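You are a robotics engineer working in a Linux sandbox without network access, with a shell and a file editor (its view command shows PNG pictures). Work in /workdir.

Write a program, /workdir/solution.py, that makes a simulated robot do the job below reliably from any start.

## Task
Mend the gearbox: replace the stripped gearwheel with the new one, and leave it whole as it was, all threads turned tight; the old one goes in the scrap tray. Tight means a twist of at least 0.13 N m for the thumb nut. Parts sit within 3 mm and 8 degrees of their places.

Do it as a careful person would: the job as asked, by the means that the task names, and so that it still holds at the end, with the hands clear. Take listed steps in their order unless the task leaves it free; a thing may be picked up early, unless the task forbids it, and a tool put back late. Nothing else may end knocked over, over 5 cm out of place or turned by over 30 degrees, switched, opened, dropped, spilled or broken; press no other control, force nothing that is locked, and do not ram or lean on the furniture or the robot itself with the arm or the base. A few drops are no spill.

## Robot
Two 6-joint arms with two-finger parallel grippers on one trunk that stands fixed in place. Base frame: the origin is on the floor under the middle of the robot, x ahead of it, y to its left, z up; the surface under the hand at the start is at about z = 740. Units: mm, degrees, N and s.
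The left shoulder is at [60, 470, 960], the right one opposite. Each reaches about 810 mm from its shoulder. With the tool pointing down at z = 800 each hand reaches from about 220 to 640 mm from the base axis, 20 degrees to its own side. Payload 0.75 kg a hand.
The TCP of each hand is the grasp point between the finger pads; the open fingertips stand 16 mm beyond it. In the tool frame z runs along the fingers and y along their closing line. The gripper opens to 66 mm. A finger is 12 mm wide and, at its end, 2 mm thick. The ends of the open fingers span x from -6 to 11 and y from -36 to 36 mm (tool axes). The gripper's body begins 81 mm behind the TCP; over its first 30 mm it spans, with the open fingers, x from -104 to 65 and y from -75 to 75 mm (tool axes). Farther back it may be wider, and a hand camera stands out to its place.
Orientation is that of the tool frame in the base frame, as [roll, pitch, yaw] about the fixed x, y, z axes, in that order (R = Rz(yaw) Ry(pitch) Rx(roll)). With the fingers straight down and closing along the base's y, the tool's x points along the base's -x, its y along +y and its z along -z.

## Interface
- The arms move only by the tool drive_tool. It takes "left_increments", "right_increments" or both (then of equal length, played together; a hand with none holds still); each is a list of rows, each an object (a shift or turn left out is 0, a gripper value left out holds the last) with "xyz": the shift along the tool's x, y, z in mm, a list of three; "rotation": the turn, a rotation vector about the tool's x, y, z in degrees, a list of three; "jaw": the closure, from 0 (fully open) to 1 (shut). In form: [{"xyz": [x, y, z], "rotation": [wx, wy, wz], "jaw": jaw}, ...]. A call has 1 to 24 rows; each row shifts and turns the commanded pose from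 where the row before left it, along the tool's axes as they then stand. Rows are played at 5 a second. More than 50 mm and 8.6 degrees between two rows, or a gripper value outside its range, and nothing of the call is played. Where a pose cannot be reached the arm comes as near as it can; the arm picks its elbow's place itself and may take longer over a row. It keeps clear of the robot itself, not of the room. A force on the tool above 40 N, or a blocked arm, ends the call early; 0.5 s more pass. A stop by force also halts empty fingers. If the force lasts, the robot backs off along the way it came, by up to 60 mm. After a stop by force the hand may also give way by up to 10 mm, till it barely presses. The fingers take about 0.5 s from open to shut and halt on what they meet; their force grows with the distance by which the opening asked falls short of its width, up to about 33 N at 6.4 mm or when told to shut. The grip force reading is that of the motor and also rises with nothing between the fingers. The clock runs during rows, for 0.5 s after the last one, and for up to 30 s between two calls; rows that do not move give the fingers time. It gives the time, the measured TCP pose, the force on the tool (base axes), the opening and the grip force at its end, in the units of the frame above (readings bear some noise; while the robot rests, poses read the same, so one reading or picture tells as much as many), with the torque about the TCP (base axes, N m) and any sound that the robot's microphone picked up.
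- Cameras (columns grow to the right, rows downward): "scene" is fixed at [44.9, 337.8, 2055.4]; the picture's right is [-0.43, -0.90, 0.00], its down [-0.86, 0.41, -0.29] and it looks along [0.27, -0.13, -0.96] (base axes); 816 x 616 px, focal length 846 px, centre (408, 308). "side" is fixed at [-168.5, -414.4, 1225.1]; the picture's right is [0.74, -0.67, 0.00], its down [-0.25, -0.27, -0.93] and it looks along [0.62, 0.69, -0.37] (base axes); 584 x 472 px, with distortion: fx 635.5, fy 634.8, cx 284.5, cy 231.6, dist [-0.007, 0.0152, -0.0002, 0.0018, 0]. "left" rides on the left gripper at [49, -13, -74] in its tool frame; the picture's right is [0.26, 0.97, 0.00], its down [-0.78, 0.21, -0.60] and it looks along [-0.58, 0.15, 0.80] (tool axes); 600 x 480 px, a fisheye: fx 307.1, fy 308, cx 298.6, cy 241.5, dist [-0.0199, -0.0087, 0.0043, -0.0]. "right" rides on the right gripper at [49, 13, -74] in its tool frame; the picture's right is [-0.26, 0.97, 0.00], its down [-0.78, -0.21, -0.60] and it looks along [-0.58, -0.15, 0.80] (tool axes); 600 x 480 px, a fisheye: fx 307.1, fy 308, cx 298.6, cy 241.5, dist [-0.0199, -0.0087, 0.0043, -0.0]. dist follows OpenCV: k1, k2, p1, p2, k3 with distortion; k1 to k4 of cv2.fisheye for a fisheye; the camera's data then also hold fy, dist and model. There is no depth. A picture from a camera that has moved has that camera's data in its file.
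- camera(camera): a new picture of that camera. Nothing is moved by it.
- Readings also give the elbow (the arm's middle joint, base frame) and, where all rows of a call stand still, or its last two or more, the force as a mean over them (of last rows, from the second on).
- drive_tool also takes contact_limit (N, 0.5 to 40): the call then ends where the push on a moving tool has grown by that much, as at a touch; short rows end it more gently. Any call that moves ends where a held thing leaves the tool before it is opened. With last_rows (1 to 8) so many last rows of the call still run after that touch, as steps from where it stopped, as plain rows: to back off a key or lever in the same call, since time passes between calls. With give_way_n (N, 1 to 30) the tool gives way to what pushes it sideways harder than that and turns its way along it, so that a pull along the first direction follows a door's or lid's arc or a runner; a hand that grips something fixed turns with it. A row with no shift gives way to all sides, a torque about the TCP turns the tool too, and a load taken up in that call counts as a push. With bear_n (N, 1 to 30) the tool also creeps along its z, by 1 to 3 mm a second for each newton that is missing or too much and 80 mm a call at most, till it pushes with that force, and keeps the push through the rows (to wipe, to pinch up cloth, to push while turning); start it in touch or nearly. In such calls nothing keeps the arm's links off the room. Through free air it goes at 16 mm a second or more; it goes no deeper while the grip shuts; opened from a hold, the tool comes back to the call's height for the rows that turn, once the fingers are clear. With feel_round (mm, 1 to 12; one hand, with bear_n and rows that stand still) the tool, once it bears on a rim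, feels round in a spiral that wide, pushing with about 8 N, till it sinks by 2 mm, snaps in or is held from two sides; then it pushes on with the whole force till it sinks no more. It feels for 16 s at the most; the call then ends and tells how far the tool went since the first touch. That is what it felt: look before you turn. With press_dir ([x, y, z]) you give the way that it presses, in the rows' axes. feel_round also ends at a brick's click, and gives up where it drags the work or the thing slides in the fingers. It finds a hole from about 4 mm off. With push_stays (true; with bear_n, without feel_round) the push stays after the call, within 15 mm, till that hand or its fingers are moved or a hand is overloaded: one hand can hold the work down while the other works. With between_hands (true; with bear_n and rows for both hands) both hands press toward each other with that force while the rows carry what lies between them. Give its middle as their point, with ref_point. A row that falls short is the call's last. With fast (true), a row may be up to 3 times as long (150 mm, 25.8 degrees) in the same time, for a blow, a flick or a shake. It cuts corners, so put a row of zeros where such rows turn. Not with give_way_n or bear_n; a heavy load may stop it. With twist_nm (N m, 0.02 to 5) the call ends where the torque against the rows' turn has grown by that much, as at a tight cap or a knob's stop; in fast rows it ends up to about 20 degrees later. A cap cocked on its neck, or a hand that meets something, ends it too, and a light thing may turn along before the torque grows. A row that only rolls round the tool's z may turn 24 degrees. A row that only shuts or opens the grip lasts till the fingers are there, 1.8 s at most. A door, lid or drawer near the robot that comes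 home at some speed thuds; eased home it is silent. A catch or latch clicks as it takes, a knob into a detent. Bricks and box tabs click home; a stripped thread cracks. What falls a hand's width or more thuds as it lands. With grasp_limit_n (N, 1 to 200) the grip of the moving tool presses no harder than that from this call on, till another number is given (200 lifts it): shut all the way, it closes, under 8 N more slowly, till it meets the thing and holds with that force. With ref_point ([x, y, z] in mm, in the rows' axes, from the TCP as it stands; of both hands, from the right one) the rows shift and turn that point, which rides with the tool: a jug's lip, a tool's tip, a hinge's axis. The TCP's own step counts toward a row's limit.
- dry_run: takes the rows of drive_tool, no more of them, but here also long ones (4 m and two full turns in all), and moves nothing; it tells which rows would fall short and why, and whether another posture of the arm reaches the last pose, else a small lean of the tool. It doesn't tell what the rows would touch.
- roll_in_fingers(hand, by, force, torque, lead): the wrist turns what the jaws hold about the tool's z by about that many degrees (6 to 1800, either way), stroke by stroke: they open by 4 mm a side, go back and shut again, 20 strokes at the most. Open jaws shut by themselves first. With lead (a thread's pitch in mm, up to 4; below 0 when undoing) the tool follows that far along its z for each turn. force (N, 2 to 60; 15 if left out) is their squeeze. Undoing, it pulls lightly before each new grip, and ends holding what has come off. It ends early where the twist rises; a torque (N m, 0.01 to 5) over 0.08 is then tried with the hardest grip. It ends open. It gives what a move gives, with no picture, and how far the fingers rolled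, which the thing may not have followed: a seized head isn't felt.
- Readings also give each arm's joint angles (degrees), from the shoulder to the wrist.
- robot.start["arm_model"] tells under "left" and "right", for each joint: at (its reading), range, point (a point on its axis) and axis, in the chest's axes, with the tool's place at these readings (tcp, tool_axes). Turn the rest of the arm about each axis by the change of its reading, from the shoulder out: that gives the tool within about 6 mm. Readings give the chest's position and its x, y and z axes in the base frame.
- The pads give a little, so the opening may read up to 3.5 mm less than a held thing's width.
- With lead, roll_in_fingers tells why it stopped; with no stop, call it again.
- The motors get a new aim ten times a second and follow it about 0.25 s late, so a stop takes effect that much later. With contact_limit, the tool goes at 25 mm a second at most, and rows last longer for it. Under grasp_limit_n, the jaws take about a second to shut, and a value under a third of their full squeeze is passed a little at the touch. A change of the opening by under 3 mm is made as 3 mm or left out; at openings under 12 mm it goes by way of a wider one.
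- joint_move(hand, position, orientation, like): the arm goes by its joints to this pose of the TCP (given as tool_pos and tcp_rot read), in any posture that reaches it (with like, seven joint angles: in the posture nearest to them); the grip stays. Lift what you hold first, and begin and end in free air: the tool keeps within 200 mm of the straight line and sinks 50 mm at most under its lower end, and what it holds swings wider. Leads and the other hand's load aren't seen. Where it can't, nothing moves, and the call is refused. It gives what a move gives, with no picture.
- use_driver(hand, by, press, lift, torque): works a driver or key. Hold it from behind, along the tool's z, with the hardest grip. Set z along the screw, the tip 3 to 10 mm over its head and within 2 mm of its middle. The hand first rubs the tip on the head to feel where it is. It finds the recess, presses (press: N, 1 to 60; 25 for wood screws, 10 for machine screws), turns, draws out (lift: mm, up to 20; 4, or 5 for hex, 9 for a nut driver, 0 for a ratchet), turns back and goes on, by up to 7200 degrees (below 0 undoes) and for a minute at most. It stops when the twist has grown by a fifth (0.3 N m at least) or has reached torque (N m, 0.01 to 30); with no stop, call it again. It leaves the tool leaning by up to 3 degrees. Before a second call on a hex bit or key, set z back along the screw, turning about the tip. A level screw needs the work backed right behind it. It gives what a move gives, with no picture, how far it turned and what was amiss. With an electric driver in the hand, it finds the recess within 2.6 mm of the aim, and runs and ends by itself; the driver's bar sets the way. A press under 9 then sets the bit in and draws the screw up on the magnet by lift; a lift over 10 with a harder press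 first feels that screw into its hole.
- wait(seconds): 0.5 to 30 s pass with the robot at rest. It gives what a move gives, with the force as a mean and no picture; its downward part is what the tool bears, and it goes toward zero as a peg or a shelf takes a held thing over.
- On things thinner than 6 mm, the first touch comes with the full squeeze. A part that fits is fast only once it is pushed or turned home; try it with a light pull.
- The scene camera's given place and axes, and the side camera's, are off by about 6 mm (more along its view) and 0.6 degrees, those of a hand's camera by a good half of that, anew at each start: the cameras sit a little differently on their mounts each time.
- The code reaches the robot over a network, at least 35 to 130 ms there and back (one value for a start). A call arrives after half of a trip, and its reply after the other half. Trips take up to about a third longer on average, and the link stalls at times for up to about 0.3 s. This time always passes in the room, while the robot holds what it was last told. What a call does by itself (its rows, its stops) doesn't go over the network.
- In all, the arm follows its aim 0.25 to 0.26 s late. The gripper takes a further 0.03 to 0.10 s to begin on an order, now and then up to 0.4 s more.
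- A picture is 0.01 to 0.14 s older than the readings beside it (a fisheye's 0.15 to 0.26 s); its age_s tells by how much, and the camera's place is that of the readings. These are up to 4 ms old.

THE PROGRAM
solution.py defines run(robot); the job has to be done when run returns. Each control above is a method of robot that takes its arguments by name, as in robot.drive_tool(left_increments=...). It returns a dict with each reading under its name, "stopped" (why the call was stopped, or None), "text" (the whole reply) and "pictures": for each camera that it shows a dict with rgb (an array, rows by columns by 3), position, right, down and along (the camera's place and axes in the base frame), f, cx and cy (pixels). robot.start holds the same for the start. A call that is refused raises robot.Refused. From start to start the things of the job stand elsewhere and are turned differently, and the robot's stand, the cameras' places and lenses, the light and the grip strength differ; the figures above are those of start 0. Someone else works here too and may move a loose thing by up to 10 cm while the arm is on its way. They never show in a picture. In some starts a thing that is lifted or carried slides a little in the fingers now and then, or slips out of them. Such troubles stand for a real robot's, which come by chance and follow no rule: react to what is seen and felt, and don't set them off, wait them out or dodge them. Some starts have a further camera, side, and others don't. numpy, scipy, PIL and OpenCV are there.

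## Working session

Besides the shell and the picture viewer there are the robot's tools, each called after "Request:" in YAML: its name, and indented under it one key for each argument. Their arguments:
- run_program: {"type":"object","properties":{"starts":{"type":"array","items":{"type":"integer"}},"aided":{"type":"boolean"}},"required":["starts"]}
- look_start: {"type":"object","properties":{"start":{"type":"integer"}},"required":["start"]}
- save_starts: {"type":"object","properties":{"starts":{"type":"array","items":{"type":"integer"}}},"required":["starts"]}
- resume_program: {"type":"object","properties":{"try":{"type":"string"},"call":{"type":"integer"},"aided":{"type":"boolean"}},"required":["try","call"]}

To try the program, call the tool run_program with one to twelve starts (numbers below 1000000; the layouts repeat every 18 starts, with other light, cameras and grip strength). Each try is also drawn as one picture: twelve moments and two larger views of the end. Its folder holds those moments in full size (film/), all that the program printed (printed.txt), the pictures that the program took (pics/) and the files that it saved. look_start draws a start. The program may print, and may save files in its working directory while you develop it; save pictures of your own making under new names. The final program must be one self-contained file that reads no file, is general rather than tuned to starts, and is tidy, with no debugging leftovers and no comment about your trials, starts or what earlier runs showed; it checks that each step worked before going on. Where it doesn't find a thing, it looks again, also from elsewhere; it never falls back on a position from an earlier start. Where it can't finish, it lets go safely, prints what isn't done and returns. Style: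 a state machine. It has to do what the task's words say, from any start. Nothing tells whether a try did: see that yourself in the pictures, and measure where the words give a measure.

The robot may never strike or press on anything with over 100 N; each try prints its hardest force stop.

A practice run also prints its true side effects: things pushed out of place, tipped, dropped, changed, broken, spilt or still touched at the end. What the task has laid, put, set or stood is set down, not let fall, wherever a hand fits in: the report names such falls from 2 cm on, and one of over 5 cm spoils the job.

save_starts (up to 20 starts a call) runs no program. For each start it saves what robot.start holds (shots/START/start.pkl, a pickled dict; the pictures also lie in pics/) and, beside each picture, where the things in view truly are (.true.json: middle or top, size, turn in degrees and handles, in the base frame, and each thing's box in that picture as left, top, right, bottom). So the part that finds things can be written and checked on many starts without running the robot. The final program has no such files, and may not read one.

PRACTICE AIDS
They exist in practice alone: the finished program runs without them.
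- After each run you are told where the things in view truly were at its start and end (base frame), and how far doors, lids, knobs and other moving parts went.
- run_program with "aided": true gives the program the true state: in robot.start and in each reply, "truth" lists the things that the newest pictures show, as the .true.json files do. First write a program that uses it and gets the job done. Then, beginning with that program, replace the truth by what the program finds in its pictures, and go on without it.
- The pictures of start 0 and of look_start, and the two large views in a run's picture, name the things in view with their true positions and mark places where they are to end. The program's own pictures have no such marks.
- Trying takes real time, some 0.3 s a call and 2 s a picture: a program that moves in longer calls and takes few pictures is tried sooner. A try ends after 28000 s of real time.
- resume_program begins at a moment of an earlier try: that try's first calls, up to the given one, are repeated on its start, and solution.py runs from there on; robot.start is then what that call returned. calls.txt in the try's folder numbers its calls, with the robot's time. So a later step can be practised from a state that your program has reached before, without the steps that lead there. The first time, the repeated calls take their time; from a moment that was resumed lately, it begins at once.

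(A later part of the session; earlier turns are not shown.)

```bash
cd /workdir; ls; ls dev; cat solution.py
```

```text
dev
pics
runs
shots
solution.py
start0
P.pkl
__pycache__
cal.py
cal2.py
ck_bar.pkl
ck_gear.pkl
ck_gearon.pkl
ck_n0.pkl
ck_n1.pkl
ck_new.pkl
ck_nuton.pkl
ck_pin.pkl
ck_u6.pkl
ck_u9.pkl
fing.pkl
k0.py
p1_geom.py
p2_vision.py
p3_arm.py
p4_parts.py
t1.py
t10.py
t11.py
t12.py
t2.py
t3.py
t4.py
t5.py
t6.py
t7.py
t8.py
t9.py
v0.py
v1.py
view.py
x0.py
import sys;sys.path.insert(0,'/workdir/dev')
from x0 import *
def run(robot):
    A,kw=load('gearon',robot);a=A['left'];G=kw['G']
    tr=lambda *n:print('    ',show(robot.camera(camera='scene'),n))
    a.move(pose_at(-90,(470,450,900)))
    S=bar_solids();H=pick(a,S,frame(rot_z(-91),(470,460,740)),0,17.5,45,25,yaws=(-3,0,3),turn_with=True)
    G,H=insert(a,G,gearbox_solids(1,0,{}),S,H,0,101,77);tr('bearing bar','gearbox bed');grip(a,40);a.move(raised(a.pose,70));tr('bearing bar','gearbox bed')
    a.move(pose_at(-60,(390,445,900)))
    S=nut_solids();H=pick(a,S,frame(rot_z(-60),(390,447,740)),-60,19.5,42,20)
    G,H=insert(a,G,gearbox_solids(1,1,{}),S,H,62,101,93,yaw=100);tr('thumb nut','gearbox bed');print(a.joints)
    save('nuton',A,G=G,H=H);print('saved',a.reply['clock'])
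```

```bash
cd /workdir/dev; cat p1_geom.py p2_vision.py
```

```text
import cv2
import numpy as np
from scipy.spatial.transform import Rotation

# ------------------------------------------------------------------ geometry


def frame(R=None, p=(0, 0, 0)):
    M = np.eye(4)
    if R is not None:
        M[:3, :3] = R
    M[:3, 3] = p
    return M


def turn(v):
    """Rotation matrix of a rotation vector in degrees."""
    return cv2.Rodrigues(np.radians(np.asarray(v, float)))[0]


def turn_of(R):
    return Rotation.from_matrix(R).as_rotvec(degrees=True)


def rot_z(angle):
    return turn((0, 0, angle))


def shift(x=0.0, y=0.0, z=0.0):
    return frame(p=(x, y, z))


def twist(x):
    return frame(turn(x[3:]), x[:3])


def inv(M):
    return frame(M[:3, :3].T, -M[:3, :3].T @ M[:3, 3])


def apply(M, P):
    return np.asarray(P, float) @ M[:3, :3].T + M[:3, 3]


def gap(A, B):
    """Shift and turn, in base axes, that lead from pose A to pose B."""
    return np.r_[B[:3, 3] - A[:3, 3], turn_of(B[:3, :3] @ A[:3, :3].T)]


def moved(M, d):
    return frame(turn(d[3:]) @ M[:3, :3], M[:3, 3] + d[:3])


def raised(M, height):
    return shift(z=height) @ M


def norm(v):
    return float(np.linalg.norm(v))


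def unit(v):
    return np.asarray(v, float) / max(norm(v), 1e-9)


def wrap(angle, period=360.0):
    return (angle + period / 2) % period - period / 2


def heading(v):
    return float(np.degrees(np.arctan2(v[1], v[0])))


def tilt_of(M):
    return float(np.degrees(np.arccos(min(1.0, abs(M[2, 2])))))


def pointing_down(yaw):
    """Fingers straight down; at yaw 0 they close along y and the camera is on the robot's side."""
    return rot_z(yaw) @ np.diag([-1.0, 1.0, -1.0])

from p1_geom import *
# ------------------------------------------------------------------ pictures


class Picture:
    """One camera image with its lens model; `pose` is the camera in the frame of the caller."""

    def __init__(self, data):
        self.rgb = np.ascontiguousarray(data["rgb"])
        self.height, self.width = self.rgb.shape[:2]
        self.focal = np.array([data["f"], data.get("fy", data["f"])], float)
        self.centre = np.array([data["cx"], data["cy"]], float)
        self.fisheye = data.get("model") == "fisheye"
        self.dist = np.asarray(data["dist"], float) if "dist" in data else np.zeros(5)
        u, _, v = np.linalg.svd(np.stack([data["right"], data["down"], data["along"]], 1))
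        self.pose = frame(u @ v, data["position"])
        self.soft = cv2.GaussianBlur(np.sqrt(self.rgb.astype(np.float32) / 255), (0, 0), 0.7)
        self.blocked = np.zeros((self.height, self.width), bool)
        if self.fisheye:
            rows, cols = np.mgrid[:self.height, :self.width]
            self.blocked = np.hypot(cols - self.centre[0], rows - self.centre[1]) > 1.03 * self.focal[0]
        self._edge_maps = None

    def pixels(self, X):
        """Pixels of points given in the camera's frame."""
        k = self.dist
        if self.fisheye:
            r = np.hypot(X[..., 0], X[..., 1]) + 1e-9
            t = np.arctan2(r, X[..., 2])
            t2 = np.minimum(t * t, 2.5)
            xy = X[..., :2] * (t * (1 + t2 * (k[0] + t2 * (k[1] + t2 * (k[2] + t2 * k[3])))) / r)[..., None]
        else:
            z = np.maximum(X[..., 2], 1.0)
            x, y = X[..., 0] / z, X[..., 1] / z
            r2 = np.minimum(x * x + y * y, 1.0)
            s = 1 + r2 * (k[0] + r2 * (k[1] + r2 * k[4]))
            xy = np.stack([x * s + 2 * k[2] * x * y + k[3] * (r2 + 2 * x * x),
                           y * s + k[2] * (r2 + 2 * y * y) + 2 * k[3] * x * y], -1)
        return xy * self.focal + self.centre

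    def project(self, P):
        return self.pixels(apply(inv(self.pose), P))

    def inside(self, u, margin=3):
        return (u[..., 0] > margin) & (u[..., 0] < self.width - 1 - margin) \
            & (u[..., 1] > margin) & (u[..., 1] < self.height - 1 - margin)

    def shows(self, u):
        ok = self.inside(u)
        ok[ok] = ~self.blocked[u[ok][:, 1].astype(int), u[ok][:, 0].astype(int)]
        return ok

    def edge_maps(self):
        """Softened edge strength for eight directions of the edge's normal."""
        if self._edge_maps is None:
            gx, gy = cv2.Sobel(self.soft, cv2.CV_32F, 1, 0) / 8, cv2.Sobel(self.soft, cv2.CV_32F, 0, 1) / 8
            maps = []
            for a in np.arange(8) * np.pi / 8:
                g = np.linalg.norm(gx * float(np.cos(a)) + gy * float(np.sin(a)), axis=2)
                g = cv2.GaussianBlur(cv2.dilate(np.minimum(g / 0.06, 1), np.ones((3, 3))), (0, 0), 1.2)
                g[self.blocked] = 0.25
                maps.append(g)
            self._edge_maps = np.array(maps)
        return self._edge_maps


def nearest_edges(image, u, normal, reach, tooth=0.0):
    """Distance along each normal to the likeliest edge, and that edge's strength.

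    A toothed edge is averaged over one tooth (its width in pixels), which leaves the pitch circle.
    """
    width = np.maximum(tooth, np.full(len(u), 3.0))[:, None, None]
    steps = np.arange(-reach - 0.5, reach + 0.51, 0.5)
    along = (normal[:, ::-1] * (1, -1))[:, None] * width
    across = normal[:, None] * np.where(width > 3, 0.38 * width, 0.5)
    centres = u[:, None] + steps[None, :, None] * normal[:, None]
    contrast = 0
    for side in (-0.4, -0.2, 0.0, 0.2, 0.4):
        for sign in (1, -1):
            q = (centres + side * along + sign * across).astype(np.float32)
            contrast = contrast + sign / 5 * cv2.remap(image, q[..., 0], q[..., 1], cv2.INTER_LINEAR,
                                                       borderMode=cv2.BORDER_REPLICATE)
    g = np.linalg.norm(contrast.reshape(len(u), len(steps), -1), axis=2) / np.where(width[:, 0] > 3, 2, 1)
    peak = (g[:, 1:-1] >= g[:, 2:]) & (g[:, 1:-1] > g[:, :-2])
    merit = np.where(peak, np.sqrt(g[:, 1:-1]) * np.exp(-0.5 * (steps[1:-1] / (0.7 * reach)) ** 2), 0)
    k, i = merit.argmax(1) + 1, np.arange(len(u))
    a, b, c = g[i, k - 1], g[i, k], g[i, k + 1]
    found = merit.max(1) > 0
    distance = steps[k] + 0.25 * (a - c) / np.minimum(a - 2 * b + c, -1e-9)
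    return np.where(found, distance, 0), np.where(found, b, 0)


# ------------------------------------------------------------------ solids and their outlines


def line_points(a, b, weight, count):
    """Rows of point, tangent, weight and tooth pitch along a straight edge."""
    t = (np.arange(count) + 0.5) / count
    return np.c_[a + t[:, None] * (b - a), np.tile([*unit(b - a), weight, 0], (count, 1))]


class Solid:
    """An upright box (half = two half sides) or cylinder (half = radius).

    Four weights tell how well its edges show: the top's outline, the top's crease toward the eye, the foot
    and the upright outline. With all of them 0 it only hides things.
    """

    def __init__(self, x, y, z0, z1, half, weights=(1.0, 0.5, 1.0, 1.0), tooth=0.0):
        self.at = np.array([x, y, 0.0])
        self.z0, self.z1, self.half, self.weights = z0, z1, half, weights
        self.round = np.isscalar(half)
        if self.round:
            a = np.linspace(0, 2 * np.pi, int(np.clip(4 * half, 12, 56)), endpoint=False)
            self.rim = np.c_[half * np.cos(a), half * np.sin(a), 0 * a, -np.sin(a), np.cos(a), 0 * a, 0 * a, 0 * a + tooth]
        else:
            corners = np.array([(1, 1, 0), (-1, 1, 0), (-1, -1, 0), (1, -1, 0)]) * (*half, 0)
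            self.rim = np.vstack([line_points(a, b, 1.0, int(np.clip(norm(b - a) / 2, 6, 36)))
                                  for a, b in zip(corners, np.roll(corners, -1, 0))])
        self.rim[:, :3] += self.at

    def outline(self, eye):
        """Rows of point, tangent and weight of the edges that face the eye."""
        top, crease, foot, upright = self.weights
        facing = np.cross(eye - self.rim[:, :3], self.rim[:, 3:6])[:, 2] > 0
        upper, lower = self.rim.copy(), self.rim[facing]
        upper[:, 2], upper[:, 6] = self.z1, np.where(facing & (self.z1 > self.z0), crease, top)
        lower[:, 2], lower[:, 6] = self.z0, foot * (self.z1 > self.z0)
        parts = [upper, lower]
        e = (eye - self.at)[:2]
        if self.round:
            turns = np.arctan2(e[1], e[0]) + np.array([1, -1]) * np.arccos(min(1.0, self.half / max(norm(e), 1e-6)))
            feet = self.half * np.c_[np.cos(turns), np.sin(turns)] if facing.any() else []
        else:
            feet = [c for c in np.array([(1, 1), (-1, 1), (-1, -1), (1, -1)]) * self.half
                    if ((e - c) * c > 0).sum() == 1]
        for x, y in feet if self.z1 - self.z0 > 4 else []:
            parts.append(line_points(self.at + (x, y, self.z0), self.at + (x, y, self.z1), upright,
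                                     int((self.z1 - self.z0) / 2)))
        rows = np.vstack(parts)
        return rows[rows[:, 6] > 0]

    def hides(self, eye, P, skin=0.4):
        if self.z1 - self.z0 <= 2 * skin:
            return np.zeros(len(P), bool)
        D = P - eye
        D = np.where(np.abs(D) < 1e-9, 1e-9, D)
        e = eye - self.at
        a, b = (self.z0 + skin - e[2]) / D[:, 2], (self.z1 - skin - e[2]) / D[:, 2]
        enter, leave = np.minimum(a, b), np.maximum(a, b)
        if self.round:
            aa, bb = (D[:, :2] ** 2).sum(1), D[:, :2] @ e[:2]
            root = bb * bb - aa * (e[:2] @ e[:2] - (self.half - skin) ** 2)
            span = np.sqrt(np.maximum(root, 0))
            enter = np.maximum(enter, (-bb - span) / aa)
            leave = np.where(root > 0, np.minimum(leave, (-bb + span) / aa), -1)
        else:
            for i in (0, 1):
                a, b = (skin - self.half[i] - e[i]) / D[:, i], (self.half[i] - skin - e[i]) / D[:, i]
                enter, leave = np.maximum(enter, np.minimum(a, b)), np.minimum(leave, np.maximum(a, b))
        return (enter < leave) & (enter < 1) & (leave > 0)


def seen_outline(picture, solids, pose, others=()):
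    """The outline points of a body that neither it nor the other (solids, pose) bodies hide."""
    eye = (inv(pose) @ picture.pose)[:3, 3]
    rows = np.vstack([solid.outline(eye) for solid in solids])
    keep = np.ones(len(rows), bool)
    for body, place, skin in [(solids, pose, 0.4)] + [(s, p, -1.0) for s, p in others]:
        there = inv(place) @ pose
        P, e = apply(there, rows[:, :3]), apply(there, eye)
        for solid in body:
            keep &= ~solid.hides(e, P, skin)
    return rows[keep]


def outline_pixels(picture, rows, pose):
    M = inv(picture.pose) @ pose
    u = picture.pixels(apply(M, rows[:, :3]))
    t = picture.pixels(apply(M, rows[:, :3] + 0.2 * rows[:, 3:6])) - u
    length = np.linalg.norm(t, axis=1) + 1e-12
    return u, t[:, ::-1] * (1, -1) / length[:, None], rows[:, 7] * length / 0.2


def edge_jacobian(picture, rows, pose, u, normal):
    M = inv(picture.pose) @ pose
    return np.stack([((picture.pixels(apply(M @ twist(e * 0.01), rows[:, :3])) - u) * normal).sum(1) / 0.01
                     for e in np.eye(6)], 1)


def refine(picture, solids, pose, prior, spread, others=(), reaches=(7, 5, 3.5, 2.5, 2, 2)):
    """Pulls a body's outline onto the picture's edges. Gives its pose and the share that matches.

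    `spread` (mm and degrees, in the body's axes) tells how far it may plausibly lie from `prior`.
    """
    hold = np.diag(1 / np.asarray(spread, float) ** 2)
    score = 0.0
    for reach in reaches:
        rows = seen_outline(picture, solids, pose, others)
        u, normal, tooth = outline_pixels(picture, rows, pose)
        ok = picture.shows(u)
        if ok.sum() < 12:
            return pose, 0.0
        rows, u, normal = rows[ok], u[ok], normal[ok]
        distance, strength = nearest_edges(picture.soft, u, normal, reach, tooth[ok])
        trust = rows[:, 6] * np.clip(strength / 0.04, 0, 1)
        J = edge_jacobian(picture, rows, pose, u, normal)
        back = inv(pose) @ prior
        back = np.r_[back[:3, 3], turn_of(back[:3, :3])]
        x = np.zeros(6)
        for _ in range(6):
            w = trust / (1 + ((distance - J @ x) / (0.25 * reach)) ** 2)
            x = np.linalg.solve(J.T @ (w[:, None] * J) + hold, J.T @ (w * distance) + hold @ back)
        pose = pose @ twist(x)
        score = (trust * np.exp(-0.5 * ((distance - J @ x) / 0.8) ** 2)).sum() / (rows[:, 6].sum() + 3)
    return pose, float(score)


def slide(picture, solids, pose, radius, others=()):
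    """Shifts a body across the view, by up to `radius` pixels, to where its outline meets most edges."""
    rows = seen_outline(picture, solids, pose, others)
    u, normal, _ = outline_pixels(picture, rows, pose)
    ok = picture.inside(u)
    if ok.sum() < 12:
        return 0.0, pose
    rows, u, normal = rows[ok], u[ok], normal[ok]
    maps = np.pad(picture.edge_maps(), ((0, 0), (radius, radius), (radius, radius)), constant_values=0.25)
    bins = np.round(np.arctan2(normal[:, 1], normal[:, 0]) / np.pi * 8).astype(int) % 8
    votes = np.zeros((2 * radius + 1, 2 * radius + 1), np.float32)
    for (x, y), k, w in zip(np.round(u).astype(int), bins, rows[:, 6]):
        votes += w * maps[k, y:y + 2 * radius + 1, x:x + 2 * radius + 1]
    row, col = np.unravel_index(votes.argmax(), votes.shape)
    X = apply(inv(picture.pose) @ pose, rows[:, :3])
    J = np.stack([(picture.pixels(X @ turn(e * 0.01).T) - u).ravel() / 0.01 for e in np.eye(3)], 1)
    swing = np.linalg.lstsq(J, np.tile((col - radius, row - radius), len(u)), rcond=None)[0]
    return votes.max() / rows[:, 6].sum(), picture.pose @ frame(turn(swing)) @ inv(picture.pose) @ pose


def locate(picture, solids, guess, spread, others=(), radius=0, yaws=(0,), heights=(0,), tries=3):
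    """Best fit near a guess; with a radius, a coarse search comes first."""
    starts = []
    if radius:
        starts = [slide(picture, solids, guess @ frame(rot_z(yaw), (0, 0, dz)), radius, others)
                  for yaw in yaws for dz in heights]
        starts = [pose for _, pose in sorted(starts, key=lambda s: -s[0])[:tries]]
    fits = [refine(picture, solids, start, guess, spread, others) for start in [guess] + starts]
    return max(fits, key=lambda fit: fit[1])


# ------------------------------------------------------------------ fingers

# Silhouette edges of a finger in tool axes, y counted outward from its gripping face:
# the tip, the edge away from the camera and the outer ridge.
FINGER_EDGES = np.array([[(6.3, 0.3, 16.4), (-1.2, 0.3, 16.0)],
                         [(-2.8, 0.5, 13.9), (-20.8, 5.3, -35.9)],
                         [(8.0, 2.6, 14.0), (16.0, 19.3, -24.7)]])
FINGER_SHAPE = np.array([(-30, 8, -62), (-2.1, 0.2, 16), (7.6, 1.2, 16.4), (16, 19, -24), (21, 26, -36),
                         (18, 46, -50), (0, 70, -75), (-30, 40, -70)], float)


def on_finger(points, side, opening):
    return np.asarray(points, float) * (1, side, 1) + (0, side * opening / 2, 0)


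def finger_outline(opening):
    return np.vstack([line_points(*on_finger(edge, side, opening), 1.0, count)
                      for side in (-1, 1) for edge, count in zip(FINGER_EDGES, (10, 22, 20))])


def mask_fingers(picture, mount, opening):
    mask = np.zeros((picture.height, picture.width), np.uint8)
    for side in (-1, 1):
        corners = on_finger(FINGER_SHAPE, side, opening)
        border = np.vstack([np.linspace(a, b, 8) for a, b in zip(corners, np.roll(corners, -1, 0))])
        cv2.fillPoly(mask, [np.round(picture.pixels(apply(inv(mount), border))).astype(np.int32)], 1)
    picture.blocked = picture.blocked | (cv2.dilate(mask, np.ones((7, 7))) > 0)


def fit_mount(views, mount):
    """The hand camera's true place on its gripper, from (picture, opening) views of the fingers."""
    shades = [np.minimum(picture.soft.max(2), 0.6) for picture, _ in views]
    outlines = [finger_outline(opening) for _, opening in views]
    grid = np.stack(np.meshgrid(*[np.arange(-10, 10.1, 1.0)] * 3), -1).reshape(-1, 1, 3)
    votes = 0
    for (picture, _), shade, rows in zip(views, shades, outlines):
        strength = np.hypot(cv2.Sobel(shade, cv2.CV_32F, 1, 0), cv2.Sobel(shade, cv2.CV_32F, 0, 1))
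        strength = cv2.GaussianBlur(np.minimum(strength, 0.4), (0, 0), 1.5)
        u = picture.pixels(apply(inv(mount), rows[::2, :3] - grid)).astype(np.float32)
        votes = votes + cv2.remap(strength, u[..., 0], u[..., 1], cv2.INTER_LINEAR).sum(1)
    x = np.r_[grid[votes.argmax(), 0], 0, 0, 0]
    hold = np.diag(1 / np.array([3, 3, 3, 0.25, 0.25, 0.25]) ** 2)
    for reach in (4, 3, 2, 2):
        Js, ds, ws = [], [], []
        for (picture, _), shade, rows in zip(views, shades, outlines):
            picture.pose = moved(mount, x)
            u, normal, _ = outline_pixels(picture, rows, np.eye(4))
            distance, strength = nearest_edges(shade, u, normal, reach)
            Js.append(np.stack([((picture.pixels(apply(inv(moved(mount, x + e * 0.01)), rows[:, :3])) - u)
                                 * normal).sum(1) / 0.01 for e in np.eye(6)], 1))
            ds.append(distance)
            ws.append(np.clip(strength / 0.05, 0, 1))
        J, distance, trust = np.vstack(Js), np.concatenate(ds), np.concatenate(ws)
        step = np.zeros(6)
        for _ in range(5):
            w = trust / (1 + ((distance - J @ step) / (0.25 * reach)) ** 2)
            step = np.linalg.solve(J.T @ (w[:, None] * J) + hold, J.T @ (w * distance) - hold @ x)
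        x = x + step
    return moved(mount, x), float(np.mean(trust * (np.abs(distance - J @ step) < 1)))
```

```bash
cd /workdir/dev; cat p3_arm.py p4_parts.py x0.py
```

```text
from p2_vision import *
import itertools
# ------------------------------------------------------------------ arms

JOINTS = [0, 1, 3, 4, 5, 6]
ROLL_RANGE = 170.0
FULL_OPENING = 66.0
# Degrees by which a joint's command must lead it before it moves down (first row) or up (second row).
BREAKAWAY = np.array([[-0.11, -1.85, -0.8, -0.17, -0.17, -0.15],
                      [0.11, -0.35, -0.25, 0.17, 0.17, 0.15]])
LANDING_SCATTER = np.array([0.07, 0.17, 0.17, 0.1, 0.14, 0.1])
TOLERANCE = np.array([0.6, 0.6, 1.4, 0.8, 0.8, 1.5])


def jaw_for(opening):
    return float(np.clip(1 - opening / FULL_OPENING, 0, 1))


def row_between(A, B):
    step = inv(A) @ B
    return {"xyz": step[:3, 3].tolist(), "rotation": turn_of(step[:3, :3]).tolist()}


class Arm:
    """One arm. Its joints are soft and stick, so it is steered joint by joint around their friction."""

    def __init__(self, robot, side, start):
        self.robot, self.side = robot, side
        model = start["arm_model"][side]
        chest = np.array(start["chest position"], float)
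        self.zero = np.array(model["at"], float)[JOINTS]
        self.points = np.array(model["point"], float)[JOINTS] + chest
        self.axes = np.array([unit(a) for a in np.array(model["axis"], float)[JOINTS]])
        self.tool = frame(Rotation.from_matrix(np.array(model["tool_axes"]).T).as_matrix(), chest + model["tcp"])
        self.shoulder = self.points[1]
        self.breakaway = BREAKAWAY.copy()
        self.error = np.zeros(6)
        self.take(start)
        self.aim = self.read

    def take(self, reply):
        key = self.side + "_"
        self.reply = reply
        self.read = frame(Rotation.from_euler("xyz", reply[key + "tcp_rot"], degrees=True).as_matrix(),
                          reply[key + "tool_pos"])
        self.joints = self.solve(self.read, np.array(reply[key + "joint angles"], float)[JOINTS])
        self.opening = float(reply[key + "gripper_width"])
        self.force = np.array(reply.get(key + "mean force", reply[key + "force"]), float)
        self.moment = np.array(reply[key + "moment"], float)
        return reply

    def forward(self, q):
        M, axes, points = np.eye(4), [], []
        for axis, point, angle in zip(self.axes, self.points, q - self.zero):
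            axes.append(M[:3, :3] @ axis)
            points.append(apply(M, point))
            R = turn(axis * angle)
            M = M @ frame(R, point - R @ point)
        M = M @ self.tool
        axes = np.array(axes)
        return M, np.vstack([np.radians(np.cross(axes, M[:3, 3] - np.array(points))).T, axes.T])

    def solve(self, goal, q):
        q = np.array(q, float)
        for _ in range(40):
            M, J = self.forward(q)
            d = gap(M, goal)
            if np.abs(d).max() < 0.01:
                break
            step = np.linalg.solve(J.T @ J + 0.003 * np.eye(6), J.T @ d)
            q += step * min(1.0, 15 / np.abs(step).max())
            q[2] = max(q[2], 6.0)
        return q

    def posture(self, goal):
        """Joint angles for a true pose of the tool."""
        q = self.solve(moved(goal, -self.error), self.joints)
        if abs(q[5]) > ROLL_RANGE + 4:
            q[5] = wrap(q[5])
        return q

    @property
    def pose(self):
        return moved(self.read, self.error)

    def reach(self, point):
        return norm((np.asarray(point) - self.shoulder)[:2])

    def sync(self):
        """Gives the arm a fresh command where it stands, so that its aim is known."""
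        aim = self.command(self.joints, 0)
        angles = Rotation.from_matrix(aim[:3, :3]).as_euler("xyz", degrees=True)
        self.take(self.robot.joint_move(hand=self.side, position=aim[:3, 3].tolist(), orientation=angles.tolist(),
                                        like=np.insert(self.joints, 2, 0.0).tolist()))
        self.aim = aim

    def drive(self, rows, **options):
        for first in range(0, len(rows), 24):
            part = rows[first:first + 24]
            self.take(self.robot.drive_tool(**{self.side + "_increments": part}, **options))
            for row in part:
                self.aim = self.aim @ frame(turn(row.get("rotation", (0, 0, 0))), row.get("xyz", (0, 0, 0)))
            if self.reply["stopped"]:
                break
        return self.reply

    def command(self, q, way):
        """The aim that holds the joints at q, each about to move down (way -1), up (1) or neither (0)."""
        lead = self.breakaway.mean(0) + way * np.diff(self.breakaway, axis=0)[0] / 2
        lead[1] *= max(0.5, self.reach(self.forward(q)[0][:3, 3]) / 500)
        return self.forward(q + lead)[0]

    def path(self, q, step):
        """Joint angles along the straight way to posture q."""
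        A, B = self.read, self.forward(q)[0]
        roll = (q - self.joints)[0] - (q - self.joints)[5]
        swing = turn_of(B[:3, :3] @ (A[:3, :3] @ rot_z(roll)).T)
        way = B[:3, 3] - A[:3, 3]
        count = int(max(1, np.ceil(norm(way) / step), np.ceil((abs(roll) + norm(swing)) / 7)))
        postures = [self.joints]
        for t in np.arange(1, count) / count:
            postures.append(self.solve(frame(turn(swing * t) @ A[:3, :3] @ rot_z(roll * t), A[:3, 3] + way * t),
                                       postures[-1]))
        return postures + [q]

    def go(self, q, step=30.0, opening=None, learn=True, **options):
        """Leads each joint past its friction to q, then eases the command so that nothing creeps."""
        before = self.joints
        postures = self.path(q, step)
        ways = np.clip(np.diff(postures, axis=0) / 0.02, -1, 1)
        aims = [self.command(p, way) for p, way in zip(postures[1:], ways)]
        if len(ways) > 1:
            aims.insert(0, self.command(before, ways[0]))
        aims += [aims[-1], aims[-1], self.command(q, 0)]
        rows = [row_between(A, B) for A, B in zip([self.aim] + aims, aims)]
        if opening is not None:
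            rows[0]["jaw"] = jaw_for(opening)
        self.drive(rows, **options)
        if learn and np.abs(q - before)[:5].max() < 4 and not self.reply["stopped"]:
            for j in np.flatnonzero(np.abs(ways[-1]) == 1):
                self.breakaway[int(ways[-1][j] > 0), j] += np.clip(0.35 * (q - self.joints)[j], -0.15, 0.15)

    def move(self, goal, **options):
        self.go(self.posture(goal), **options)

    def settle(self, goal, loose=1.0, tries=6, drift=(0, 0, 0)):
        """Trims the pose with as few joints as will do, since every joint that moves lands a little off.

        Before a dip, `drift` is the dip's sideways shift for each mm of height: an error along it does no harm.
        """
        weigh = np.eye(6)
        weigh[:2, 2] = -np.asarray(drift)[:2]
        weigh /= TOLERANCE[:, None]
        for attempt in range(tries + 1):
            d = weigh @ gap(self.pose, goal)
            if max(norm(d[:2]) / loose, abs(d[2]) / max(loose, 1), norm(d[3:5]) / 1.5, abs(d[5])) < 1.2:
                return True
            if attempt == tries:
                return False
            if np.abs(d).max() > 8:
                self.move(goal)
                continue
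            J = weigh @ self.forward(self.joints)[1]
            choices = []
            for used in itertools.product((0, 1), repeat=6):
                K = J * used
                change = np.linalg.solve(K.T @ K + 0.05 * np.eye(6), K.T @ d)
                choices.append((norm(d - K @ change) ** 2 + norm(K * LANDING_SCATTER) ** 2, used, change))
            self.go(self.joints + min(choices[1:])[2])

    def drift(self, point):
        """How a point that rides with the tool moves for each mm that the shoulder alone raises it."""
        axis = rot_z(self.axes[0, 2] * (self.joints - self.zero)[0]) @ self.axes[1]
        way = np.cross(axis, point - self.shoulder)
        return way / way[2]

    def dip(self, depth):
        """Lowers the tool with the shoulder alone, so that no other joint adds its scatter."""
        q = self.joints.copy()
        q[1] -= depth / self.forward(q)[1][2, 1]
        self.go(q, step=3.0, learn=False)

    def picture(self):
        picture = Picture(self.robot.camera(camera=self.side)["pictures"][self.side])
        picture.pose = self.pose @ self.mount
        mask_fingers(picture, self.mount, self.opening)
        return picture
from p3_arm import *
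# ------------------------------------------------------------------ the parts, in mm

TABLE_TOP, BOARD_TOP = 740.0, 749.0
STUD_X, STUD_TOP = 62.0, 101.0
PIN_X, PIN_TOP = 17.0, 83.5
GEAR_SEAT, BAR_SEAT, NUT_SEAT = 60.0, 77.0, 87.0
THREAD_LENGTH, THREAD_PITCH = 6.0, 1.0
UNSEEN = (0, 0, 0, 0)


def disc(x, y, z, radius, weight=1.0):
    return Solid(x, y, z, z, radius, (weight, 0, 0, 0))


def nut_solids(x=0.0, z=0.0):
    return [Solid(x, 0, z + 4.7, z + 13.3, 13.15, (0, 0, 0.5, 0.5)),
            disc(x, 0, z + 14, 12.35, 1.5), disc(x, 0, z + 14, 3.2, 2)]


def bar_solids(z=0.0):
    return [Solid(0, 0, z, z + 10, (72.6, 10.6), (1, 0.4, 0.6, 1))] \
        + [disc(x, 0, z + 10, 2.55) for x in (-PIN_X, PIN_X)] + [disc(x, 0, z + 10, 3.3) for x in (-STUD_X, STUD_X)]


def gear_solids(x=0.0, z=0.0, weight=1.0):
    return [Solid(x, 0, z, z + 10.2, 24.9, (weight, 0.7 * weight, 0, 0), tooth=3.1),
            Solid(x, 0, z + 10.2, z + 16, 7.75, (0.5, 0.5, 0.5, 0)), disc(x, 0, z + 16, 2.3, 2 * weight)]


def gearbox_solids(gear, bar, nuts):
    """The gearbox about the middle of its foot, x toward the gearwheel; `nuts` maps a stud to its nut's rise."""
    solids = [Solid(0, 0, 0, 8.6, (78, 36), (1, 0.2, 1, 1)), Solid(0, 0, 46.7, 48.35, (71.57, 29.55), (1, 0.5, 0.5, 0)),
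              Solid(-PIN_X, 0, 50, 58, 22.0, (0.3, 0, 0, 0), tooth=3.1), Solid(-PIN_X, 0, 58, 71, 11, UNSEEN),
              Solid(-46, 0, 50, 58, 7.1, (0.3, 0, 0, 0), tooth=3.1),
              Solid(PIN_X, 0, 48.35, GEAR_SEAT, 5.87, (1, 0.5, 0.5, 0.5))]
    solids += [disc(i * 64.6, j * 22.3, 48.35, 3.2, 0.3) for i in (1, -1) for j in (1, -1)]
    for x in (-STUD_X, STUD_X):
        solids.append(Solid(x, 0, 48.35, BAR_SEAT, 5.22, (1, 1, 1, 1)))
        if x in nuts:
            solids += nut_solids(x, NUT_SEAT + nuts[x])
        else:
            solids += [Solid(x, 0, BAR_SEAT, STUD_TOP - 0.7, 2.92, (1, 0, 0, 1)), disc(x, 0, STUD_TOP, 2.0)]
    if gear:
        solids += gear_solids(PIN_X, GEAR_SEAT, 0.3)
    if bar:
        return solids + bar_solids(BAR_SEAT)[:3]
    for x in (-PIN_X, PIN_X):
        solids += [Solid(x, 0, GEAR_SEAT, PIN_TOP - 0.7, 2.3, (0, 0, 0, 1)), disc(x, 0, PIN_TOP, 1.47, 1.5)]
    return solids
from p4_parts import *
import pickle
np.set_printoptions(precision=2,suppress=True,linewidth=200)
def nominal(h):
    s=1 if h=='left' else -1
    al=unit([-0.5765,0.153*s,0.8025]);r=np.array([0.2565*s,0.9665,0]);r=unit(r-al*(r@al))
    return frame(np.stack([r,np.cross(al,r),al],1),(48.3,-12.85*s,-74.05))
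HIDE=(0,0,0,0)
BED=[Solid(0,0,0,8,(78,36),(1,.2,1,1)),Solid(0,0,45,49,(72,30),(1,.5,.5,0)),Solid(-17,0,50,60,21.5,HIDE),Solid(-17,0,60,71,9,HIDE)]
BAR=[Solid(0,0,77,87,(73,11),(1,.4,.6,1)),Solid(17,0,87,87,2.6),Solid(-17,0,87,87,2.6)]
GEAR=[Solid(17,0,60,70,24.5,HIDE)]
def NUT(x,h=0): return [Solid(x,0,91+h,100.3+h,12.9,(0,0,.5,.5)),Solid(x,0,101+h,101+h,12.3,(1.5,0,0,0)),Solid(x,0,101+h,101+h,3,(2,0,0,0))]
def truth(r):
    T={}
    for t in r.get('truth',[]): T.setdefault(t['name'],[]).append(t)
    return T
def show(r,names):
    T=truth(r);return [(n,t['centre'],t['yaw'],t['tilt']) for n in names for t in T.get(n,[])]
def setup(robot,hands=('left','right')):
    s=robot.start;A={}
    for h in('left','right'):
        a=A[h]=Arm(robot,h,s)
        if h in hands:a.mount=fit_mount([(Picture(robot.camera(camera=h)['pictures'][h]),a.opening)],nominal(h))[0]
        a.sync()
    b=truth(robot.camera(camera='scene'))['gearbox bed'][0]
    return A,frame(rot_z(b['yaw']),b['centre'][:2]+[749])
LOG=[]
def keep(p,a,tag,**kw):
    import os
    LOG.append(dict(tag=tag,rgb=p.rgb,focal=p.focal,centre=p.centre,dist=p.dist,pose=p.pose,mount=a.mount,opening=a.opening,read=a.read,**kw))
    os.makedirs('shots',exist_ok=True);pickle.dump(LOG[-1],open('shots/%03d_%s.pkl'%(len(LOG),tag),'wb'))
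def flat(M,z):
    return frame(rot_z(heading(M[:3,0])),(M[0,3],M[1,3],z))
def fix(a,G,S,radius=0,others=(),spread=(8,8,8,4,4,4),tag='box',**kw):
    p=a.picture()
    M,sc=locate(p,S,G,spread,others,radius,(-4,0,4) if radius>20 else (0,),(-8,0,8) if radius>20 else (0,))
    c=(inv(M)@a.pose)[:3,3]*(1,1,0)+(0,0,90)
    N=flat(M,G[2,3]);N[:2,3]+=(apply(M,c)-apply(N,c))[:2]
    true=N@inv(M)@a.pose;old=a.error;a.error=gap(a.read,true)
    print('  fix %.2f'%sc,'chg',(a.error-old)[2:5],'box',gap(G,N)[[0,1,5]],'in box',(inv(N)@true)[:3,3])
    p.pose=true@a.mount;keep(p,a,tag,G=N,**kw)
    return N,p
def yaw_for(a,p,j6):
    q=a.posture(frame(pointing_down(0),p));return j6-q[5]
def at(a,p,j6):
    q=a.posture(frame(pointing_down(a.yaw()),p));return frame(pointing_down(a.yaw()+j6-q[5]),p)
Arm.yaw=lambda a:heading(-a.pose[:3,0])
def txt(r): return ' | '.join(l for l in r['text'].split('\n') if not l.startswith(('left_','right_','chest')))
def draw(p,S,M,others=(),im=None,col=(0,255,0)):
    im=p.rgb.copy() if im is None else im
    rows=seen_outline(p,S,M,others);u=outline_pixels(p,rows,M)[0]
    for x in u[p.shows(u)]: cv2.circle(im,tuple(np.round(x*8).astype(int)),5,col,-1,cv2.LINE_AA,3)
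    return im
def save(name,A,**kw):
    rb=A['left'].robot
    for a in A.values(): a.robot=None
    pickle.dump((A,kw),open('/workdir/dev/ck_%s.pkl'%name,'wb'))
    for a in A.values(): a.robot=rb
def load(name,robot):
    A,kw=pickle.load(open('/workdir/dev/ck_%s.pkl'%name,'rb'))
    for a in A.values(): a.robot=robot
    return A,kw
def spin(a,deg,rise=0,per=20,tail=2,**o):
    n=int(np.ceil(abs(deg)/per));r=a.drive([{'rotation':[0,0,deg/n],'xyz':[0,0,-rise/n]}]*n+[{}]*tail,**o)
    return r
def grip(a,w,**o): return a.drive([{'jaw':jaw_for(w)},{}],**o)
def snap(a,tag,**kw):
    p=a.picture();keep(p,a,tag,**kw);return p
def pose_at(yaw,p): return frame(pointing_down(yaw),p)
def lower(a,goal,extra=5):
    a.move(raised(goal,-extra),step=8);d=gap(goal,a.pose);print('  lowered',d[:3],a.force,txt(a.reply)[:80]);return d
FLIP=np.diag([-1.,1,-1])
def held(a,S,H,spread=(3,.7,3,1.5,1.5,2),radius=12,p=None):
    p=p or a.picture();W=a.pose@H;M,sc=locate(p,S,W,spread,(),radius);H2=inv(a.pose)@M
    print('  held %.2f'%sc,gap(frame(FLIP),H2));return H2,p
def both(a,G,SG,S,H,tag,radius=0,spread=(3,3,2,1,1,2)):
    G,p=fix(a,G,SG,radius,[(S,a.pose@H)],spread,tag,H=H)
    H,p=held(a,S,H,p=p);print('     part in box',gap(np.eye(4),inv(G)@a.pose@H));return G,H
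def pick(a,S,N,yaw,z,opening,force,spread=(5,5,4,.3,.3,5),yaws=(0,),turn_with=False):
    for hz,r in((70,50),(z+18,20),(z,8)):
        Y=lambda:heading(N[:3,0])+yaw if turn_with else yaw
        a.move(pose_at(Y(),apply(N,(0,0,hz))),opening=opening);p=snap(a,'pick',G=N);M,sc=locate(p,S,N,spread,(),r,yaws,(-4,0,4));print('  pick %.2f'%sc,gap(N,M));N=flat(M,M[2,3])
    g=pose_at(Y(),apply(N,(0,0,z)));a.settle(g);H=inv(a.pose)@N;grip(a,0,grasp_limit_n=force);print('  w',a.opening)
    a.move(raised(g,40));H,p=held(a,S,H);keep(p,a,'held',H=H);a.move(raised(g,160));return H
def insert(a,G,SG,S,H,x,top,seat,yaw=None,tries=8):
    def T(z,off=(0,0,0)):
        M=G@shift(x,0,z)
        M=frame(M[:3,:3] if yaw is None else rot_z(yaw+wrap(heading(H[:3,0]*(-1,1,0))*0)),M[:3,3]+off)
        return M@inv(H)
    a.move(T(top+28));G,H=both(a,G,SG,S,H,'ins',25,(8,8,8,3,3,3));a.move(T(top+5))
    for k in range(tries):
        G,H=both(a,G,SG,S,H,'ins');dr=a.drift(apply(G,(x,0,top)))
        ok=a.settle(T(top,dr*3),.7,8,dr);b=(inv(G)@a.pose@H)[:3,3]-(x,0,top);a.dip(b[2]+5);c=(inv(G)@a.pose@H)[:3,3]-(x,0,top)
        print('PROBE',ok,b,'->',c,a.force,a.reply['clock'])
        if c[2]<-2.2:break
        a.move(T(top+4))
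    G,H=both(a,G,SG,S,H,'ins');a.move(T(seat-2),step=3,learn=False);G,H=both(a,G,SG,S,H,'seat');return G,H
```

```bash
cd /workdir/dev; cat view.py; ls ../runs; cat ../runs/019_start0/printed.txt | head -80; ls ../runs/019_start0/shots
```

```text
from x0 import *
import glob,sys
def shot(f):
    d=pickle.load(open(f,'rb'))
    p=Picture(dict(rgb=d['rgb'],f=d['focal'][0],fy=d['focal'][1],cx=d['centre'][0],cy=d['centre'][1],model='fisheye',dist=d['dist'],right=d['pose'][:3,0],down=d['pose'][:3,1],along=d['pose'][:3,2],position=d['pose'][:3,3]))
    mask_fingers(p,d['mount'],d['opening']);return p,d
def zoom(p,bodies=(),box=(210,70,410,270),k=2.5,label=''):
    im=cv2.resize(p.rgb[box[1]:box[3],box[0]:box[2]],None,fx=k,fy=k,interpolation=cv2.INTER_CUBIC)
    for i,(S,M) in enumerate(bodies):
        rows=seen_outline(p,S,M,[b for j,b in enumerate(bodies) if j!=i]);u=outline_pixels(p,rows,M)[0]
        for x in u[p.shows(u)]: cv2.circle(im,tuple(np.round(((x-box[:2]+.5)*k-.5)*8).astype(int)),6,[(0,255,0),(255,0,255),(0,255,255)][i%3],-1,cv2.LINE_AA,3)
    cv2.putText(im,label,(4,16),0,.5,(255,255,255),1);return im
def sheet(ims,n=3,f='/tmp/a.png'):
    ims=ims+[ims[0]*0]*(-len(ims)%n)
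    cv2.imwrite(f,np.vstack([np.hstack(ims[i:i+n]) for i in range(0,len(ims),n)])[...,::-1])
if __name__=='__main__':
    fs=sorted(glob.glob('/workdir/runs/%s*/shots/*.pkl'%sys.argv[1]))
    if len(sys.argv)<3:print(' '.join(f.split('/')[-1][:-4] for f in fs))
    else:
        box=eval(sys.argv[3]) if len(sys.argv)>3 else (210,70,410,270)
        sheet([zoom(shot(fs[i-1])[0],box=box,k=480/(box[2]-box[0]),label=fs[i-1].split('/')[-1]) for i in eval(sys.argv[2])])
002_start0
003_start13
003_start2
003_start6
003_start8
004_start3
005_start0
006_start0
007_start16
008_start0
009_start0
010_start3
011_start0
011_start2
011_start3
012_start0
012_start3
013_start0
014_start0
015_start0
016_start0
017_start0
018_start0
019_start0
  pick 0.66 [ 3.84  8.73 -2.34  0.14 -0.09 -0.5 ]
  pick 0.62 [-1.23 -0.71 -0.26  0.21 -0.07  0.19]
  pick 0.55 [-0.65 -0.6   1.95  0.21 -0.01  0.3 ]
  w 21.2
  held 0.83 [-0.03 -0.06 21.04  0.8   3.65 -0.25]
  fix 0.90 chg [-0.62 -0.81  4.72] box [-4.22 -0.25 -0.21] in box [ -0.62   6.37 146.21]
  held 0.82 [ 0.01 -0.05 20.88  0.33  3.81 -0.24]
     part in box [ -0.02   4.82 125.4   -4.43   2.14  -0.12]
  fix 0.87 chg [-0.04 -1.55  3.16] box [-2.13 -1.59 -0.29] in box [ -2.65   3.24 124.37]
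  held 0.81 [ 0.01 -0.06 20.99  0.91  3.54 -0.19]
     part in box [ -1.36   1.95 103.46  -4.27  -0.02   0.06]
PROBE False [ 1.05 -0.35  5.11] -> [ 0.43 -1.1  -2.61] [ 0.8 -0.3  5.2] 555.1
  fix 0.85 chg [-0.28 -1.46  3.42] box [-3.27 -1.75 -0.38] in box [ -0.26   4.12 119.09]
  held 0.80 [ 0.01  0.05 20.94  0.12  3.37 -0.05]
     part in box [ 0.22  3.24 98.18 -2.69  2.05  0.41]
  fix 0.71 chg [ 2.19 -1.98  2.21] box [-1.06 -1.84 -0.57] in box [  5.12   2.72 111.68]
  held 0.76 [ 0.71 -0.16 13.76 -0.47  6.84 -0.27]
     part in box [ 5.86  1.99 97.94 -1.93  0.81  0.55]
     [('bearing bar', [347.0, 111.0, 851.0], -65.0, 18), ('gearbox bed', [357.0, 121.0, 799.0], -65.0, 0)]
     [('bearing bar', [296.0, 93.0, 754.0], -71.0, 0), ('gearbox bed', [357.0, 121.0, 799.0], -65.0, 0)]
  pick 0.51 [-3.83  0.79 -0.91 -0.05  0.05  0.  ]
  pick 0.45 [ 7.08  1.18 -3.35 -0.    0.09  0.  ]
  pick 0.43 [ 3.18 -0.8  -0.55 -0.    0.05  0.  ]
  w 26.5
  held 0.37 [-4.78  3.65 29.52 -1.14 -0.49 -0.45]
  fix 0.40 chg [ 8.32  0.34 -1.76] box [-8.16 -2.13  0.  ] in box [ 69.52   4.38 159.4 ]
  held 0.39 [-2.63  2.63 26.12 -1.62 -1.   -0.45]
     part in box [ 66.4    3.68 133.21   1.92  -1.64 165.94]
  fix 0.36 chg [ 1.58  0.09 -1.74] box [ 0.33  0.13 -1.6 ] in box [ 63.38   1.48 133.28]
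  held 0.48 [-2.43  2.25 25.25 -1.38 -1.04 -0.44]
     part in box [ 61.27   1.1  107.91  -0.26  -2.66 167.93]
PROBE False [ 0.38 -1.18  5.  ] -> [-2.89 -1.67 -9.5 ] [ 0.4 -1.4 -2.8] 608.6
  fix 0.32 chg [ 1.22 -0.26  1.19] box [ 1.51  1.56 -0.72] in box [ 63.63  -0.98 117.91]
  held 0.43 [-1.63  2.01 24.2  -0.54 -1.3  -0.43]
     part in box [ 60.89  -2.77  93.79   4.47   1.41 168.59]
  fix 0.38 chg [-1.31 -0.04 -0.24] box [ 1.23  0.5  -0.28] in box [ 63.7    0.68 113.8 ]
  held 0.47 [-1.74  1.92 24.26  0.07 -1.36 -0.43]
     part in box [ 62.28  -0.6   89.48  -0.25  -1.43 168.98]
     [('thumb nut', [330.0, 442.0, 747.0], -145.0, 0), ('thumb nut', [366.0, 56.0, 839.0], 17.0, 30), ('gearbox bed', [357.0, 121.0, 799.0], -65.0, 0)]
[ 59.89  35.13  78.91 -14.    60.96 167.28]
saved 610.9
001_pick.pkl
002_pick.pkl
003_pick.pkl
004_held.pkl
005_ins.pkl
006_ins.pkl
007_ins.pkl
008_seat.pkl
009_pick.pkl
010_pick.pkl
011_pick.pkl
012_held.pkl
013_ins.pkl
014_ins.pkl
015_ins.pkl
016_seat.pkl
```

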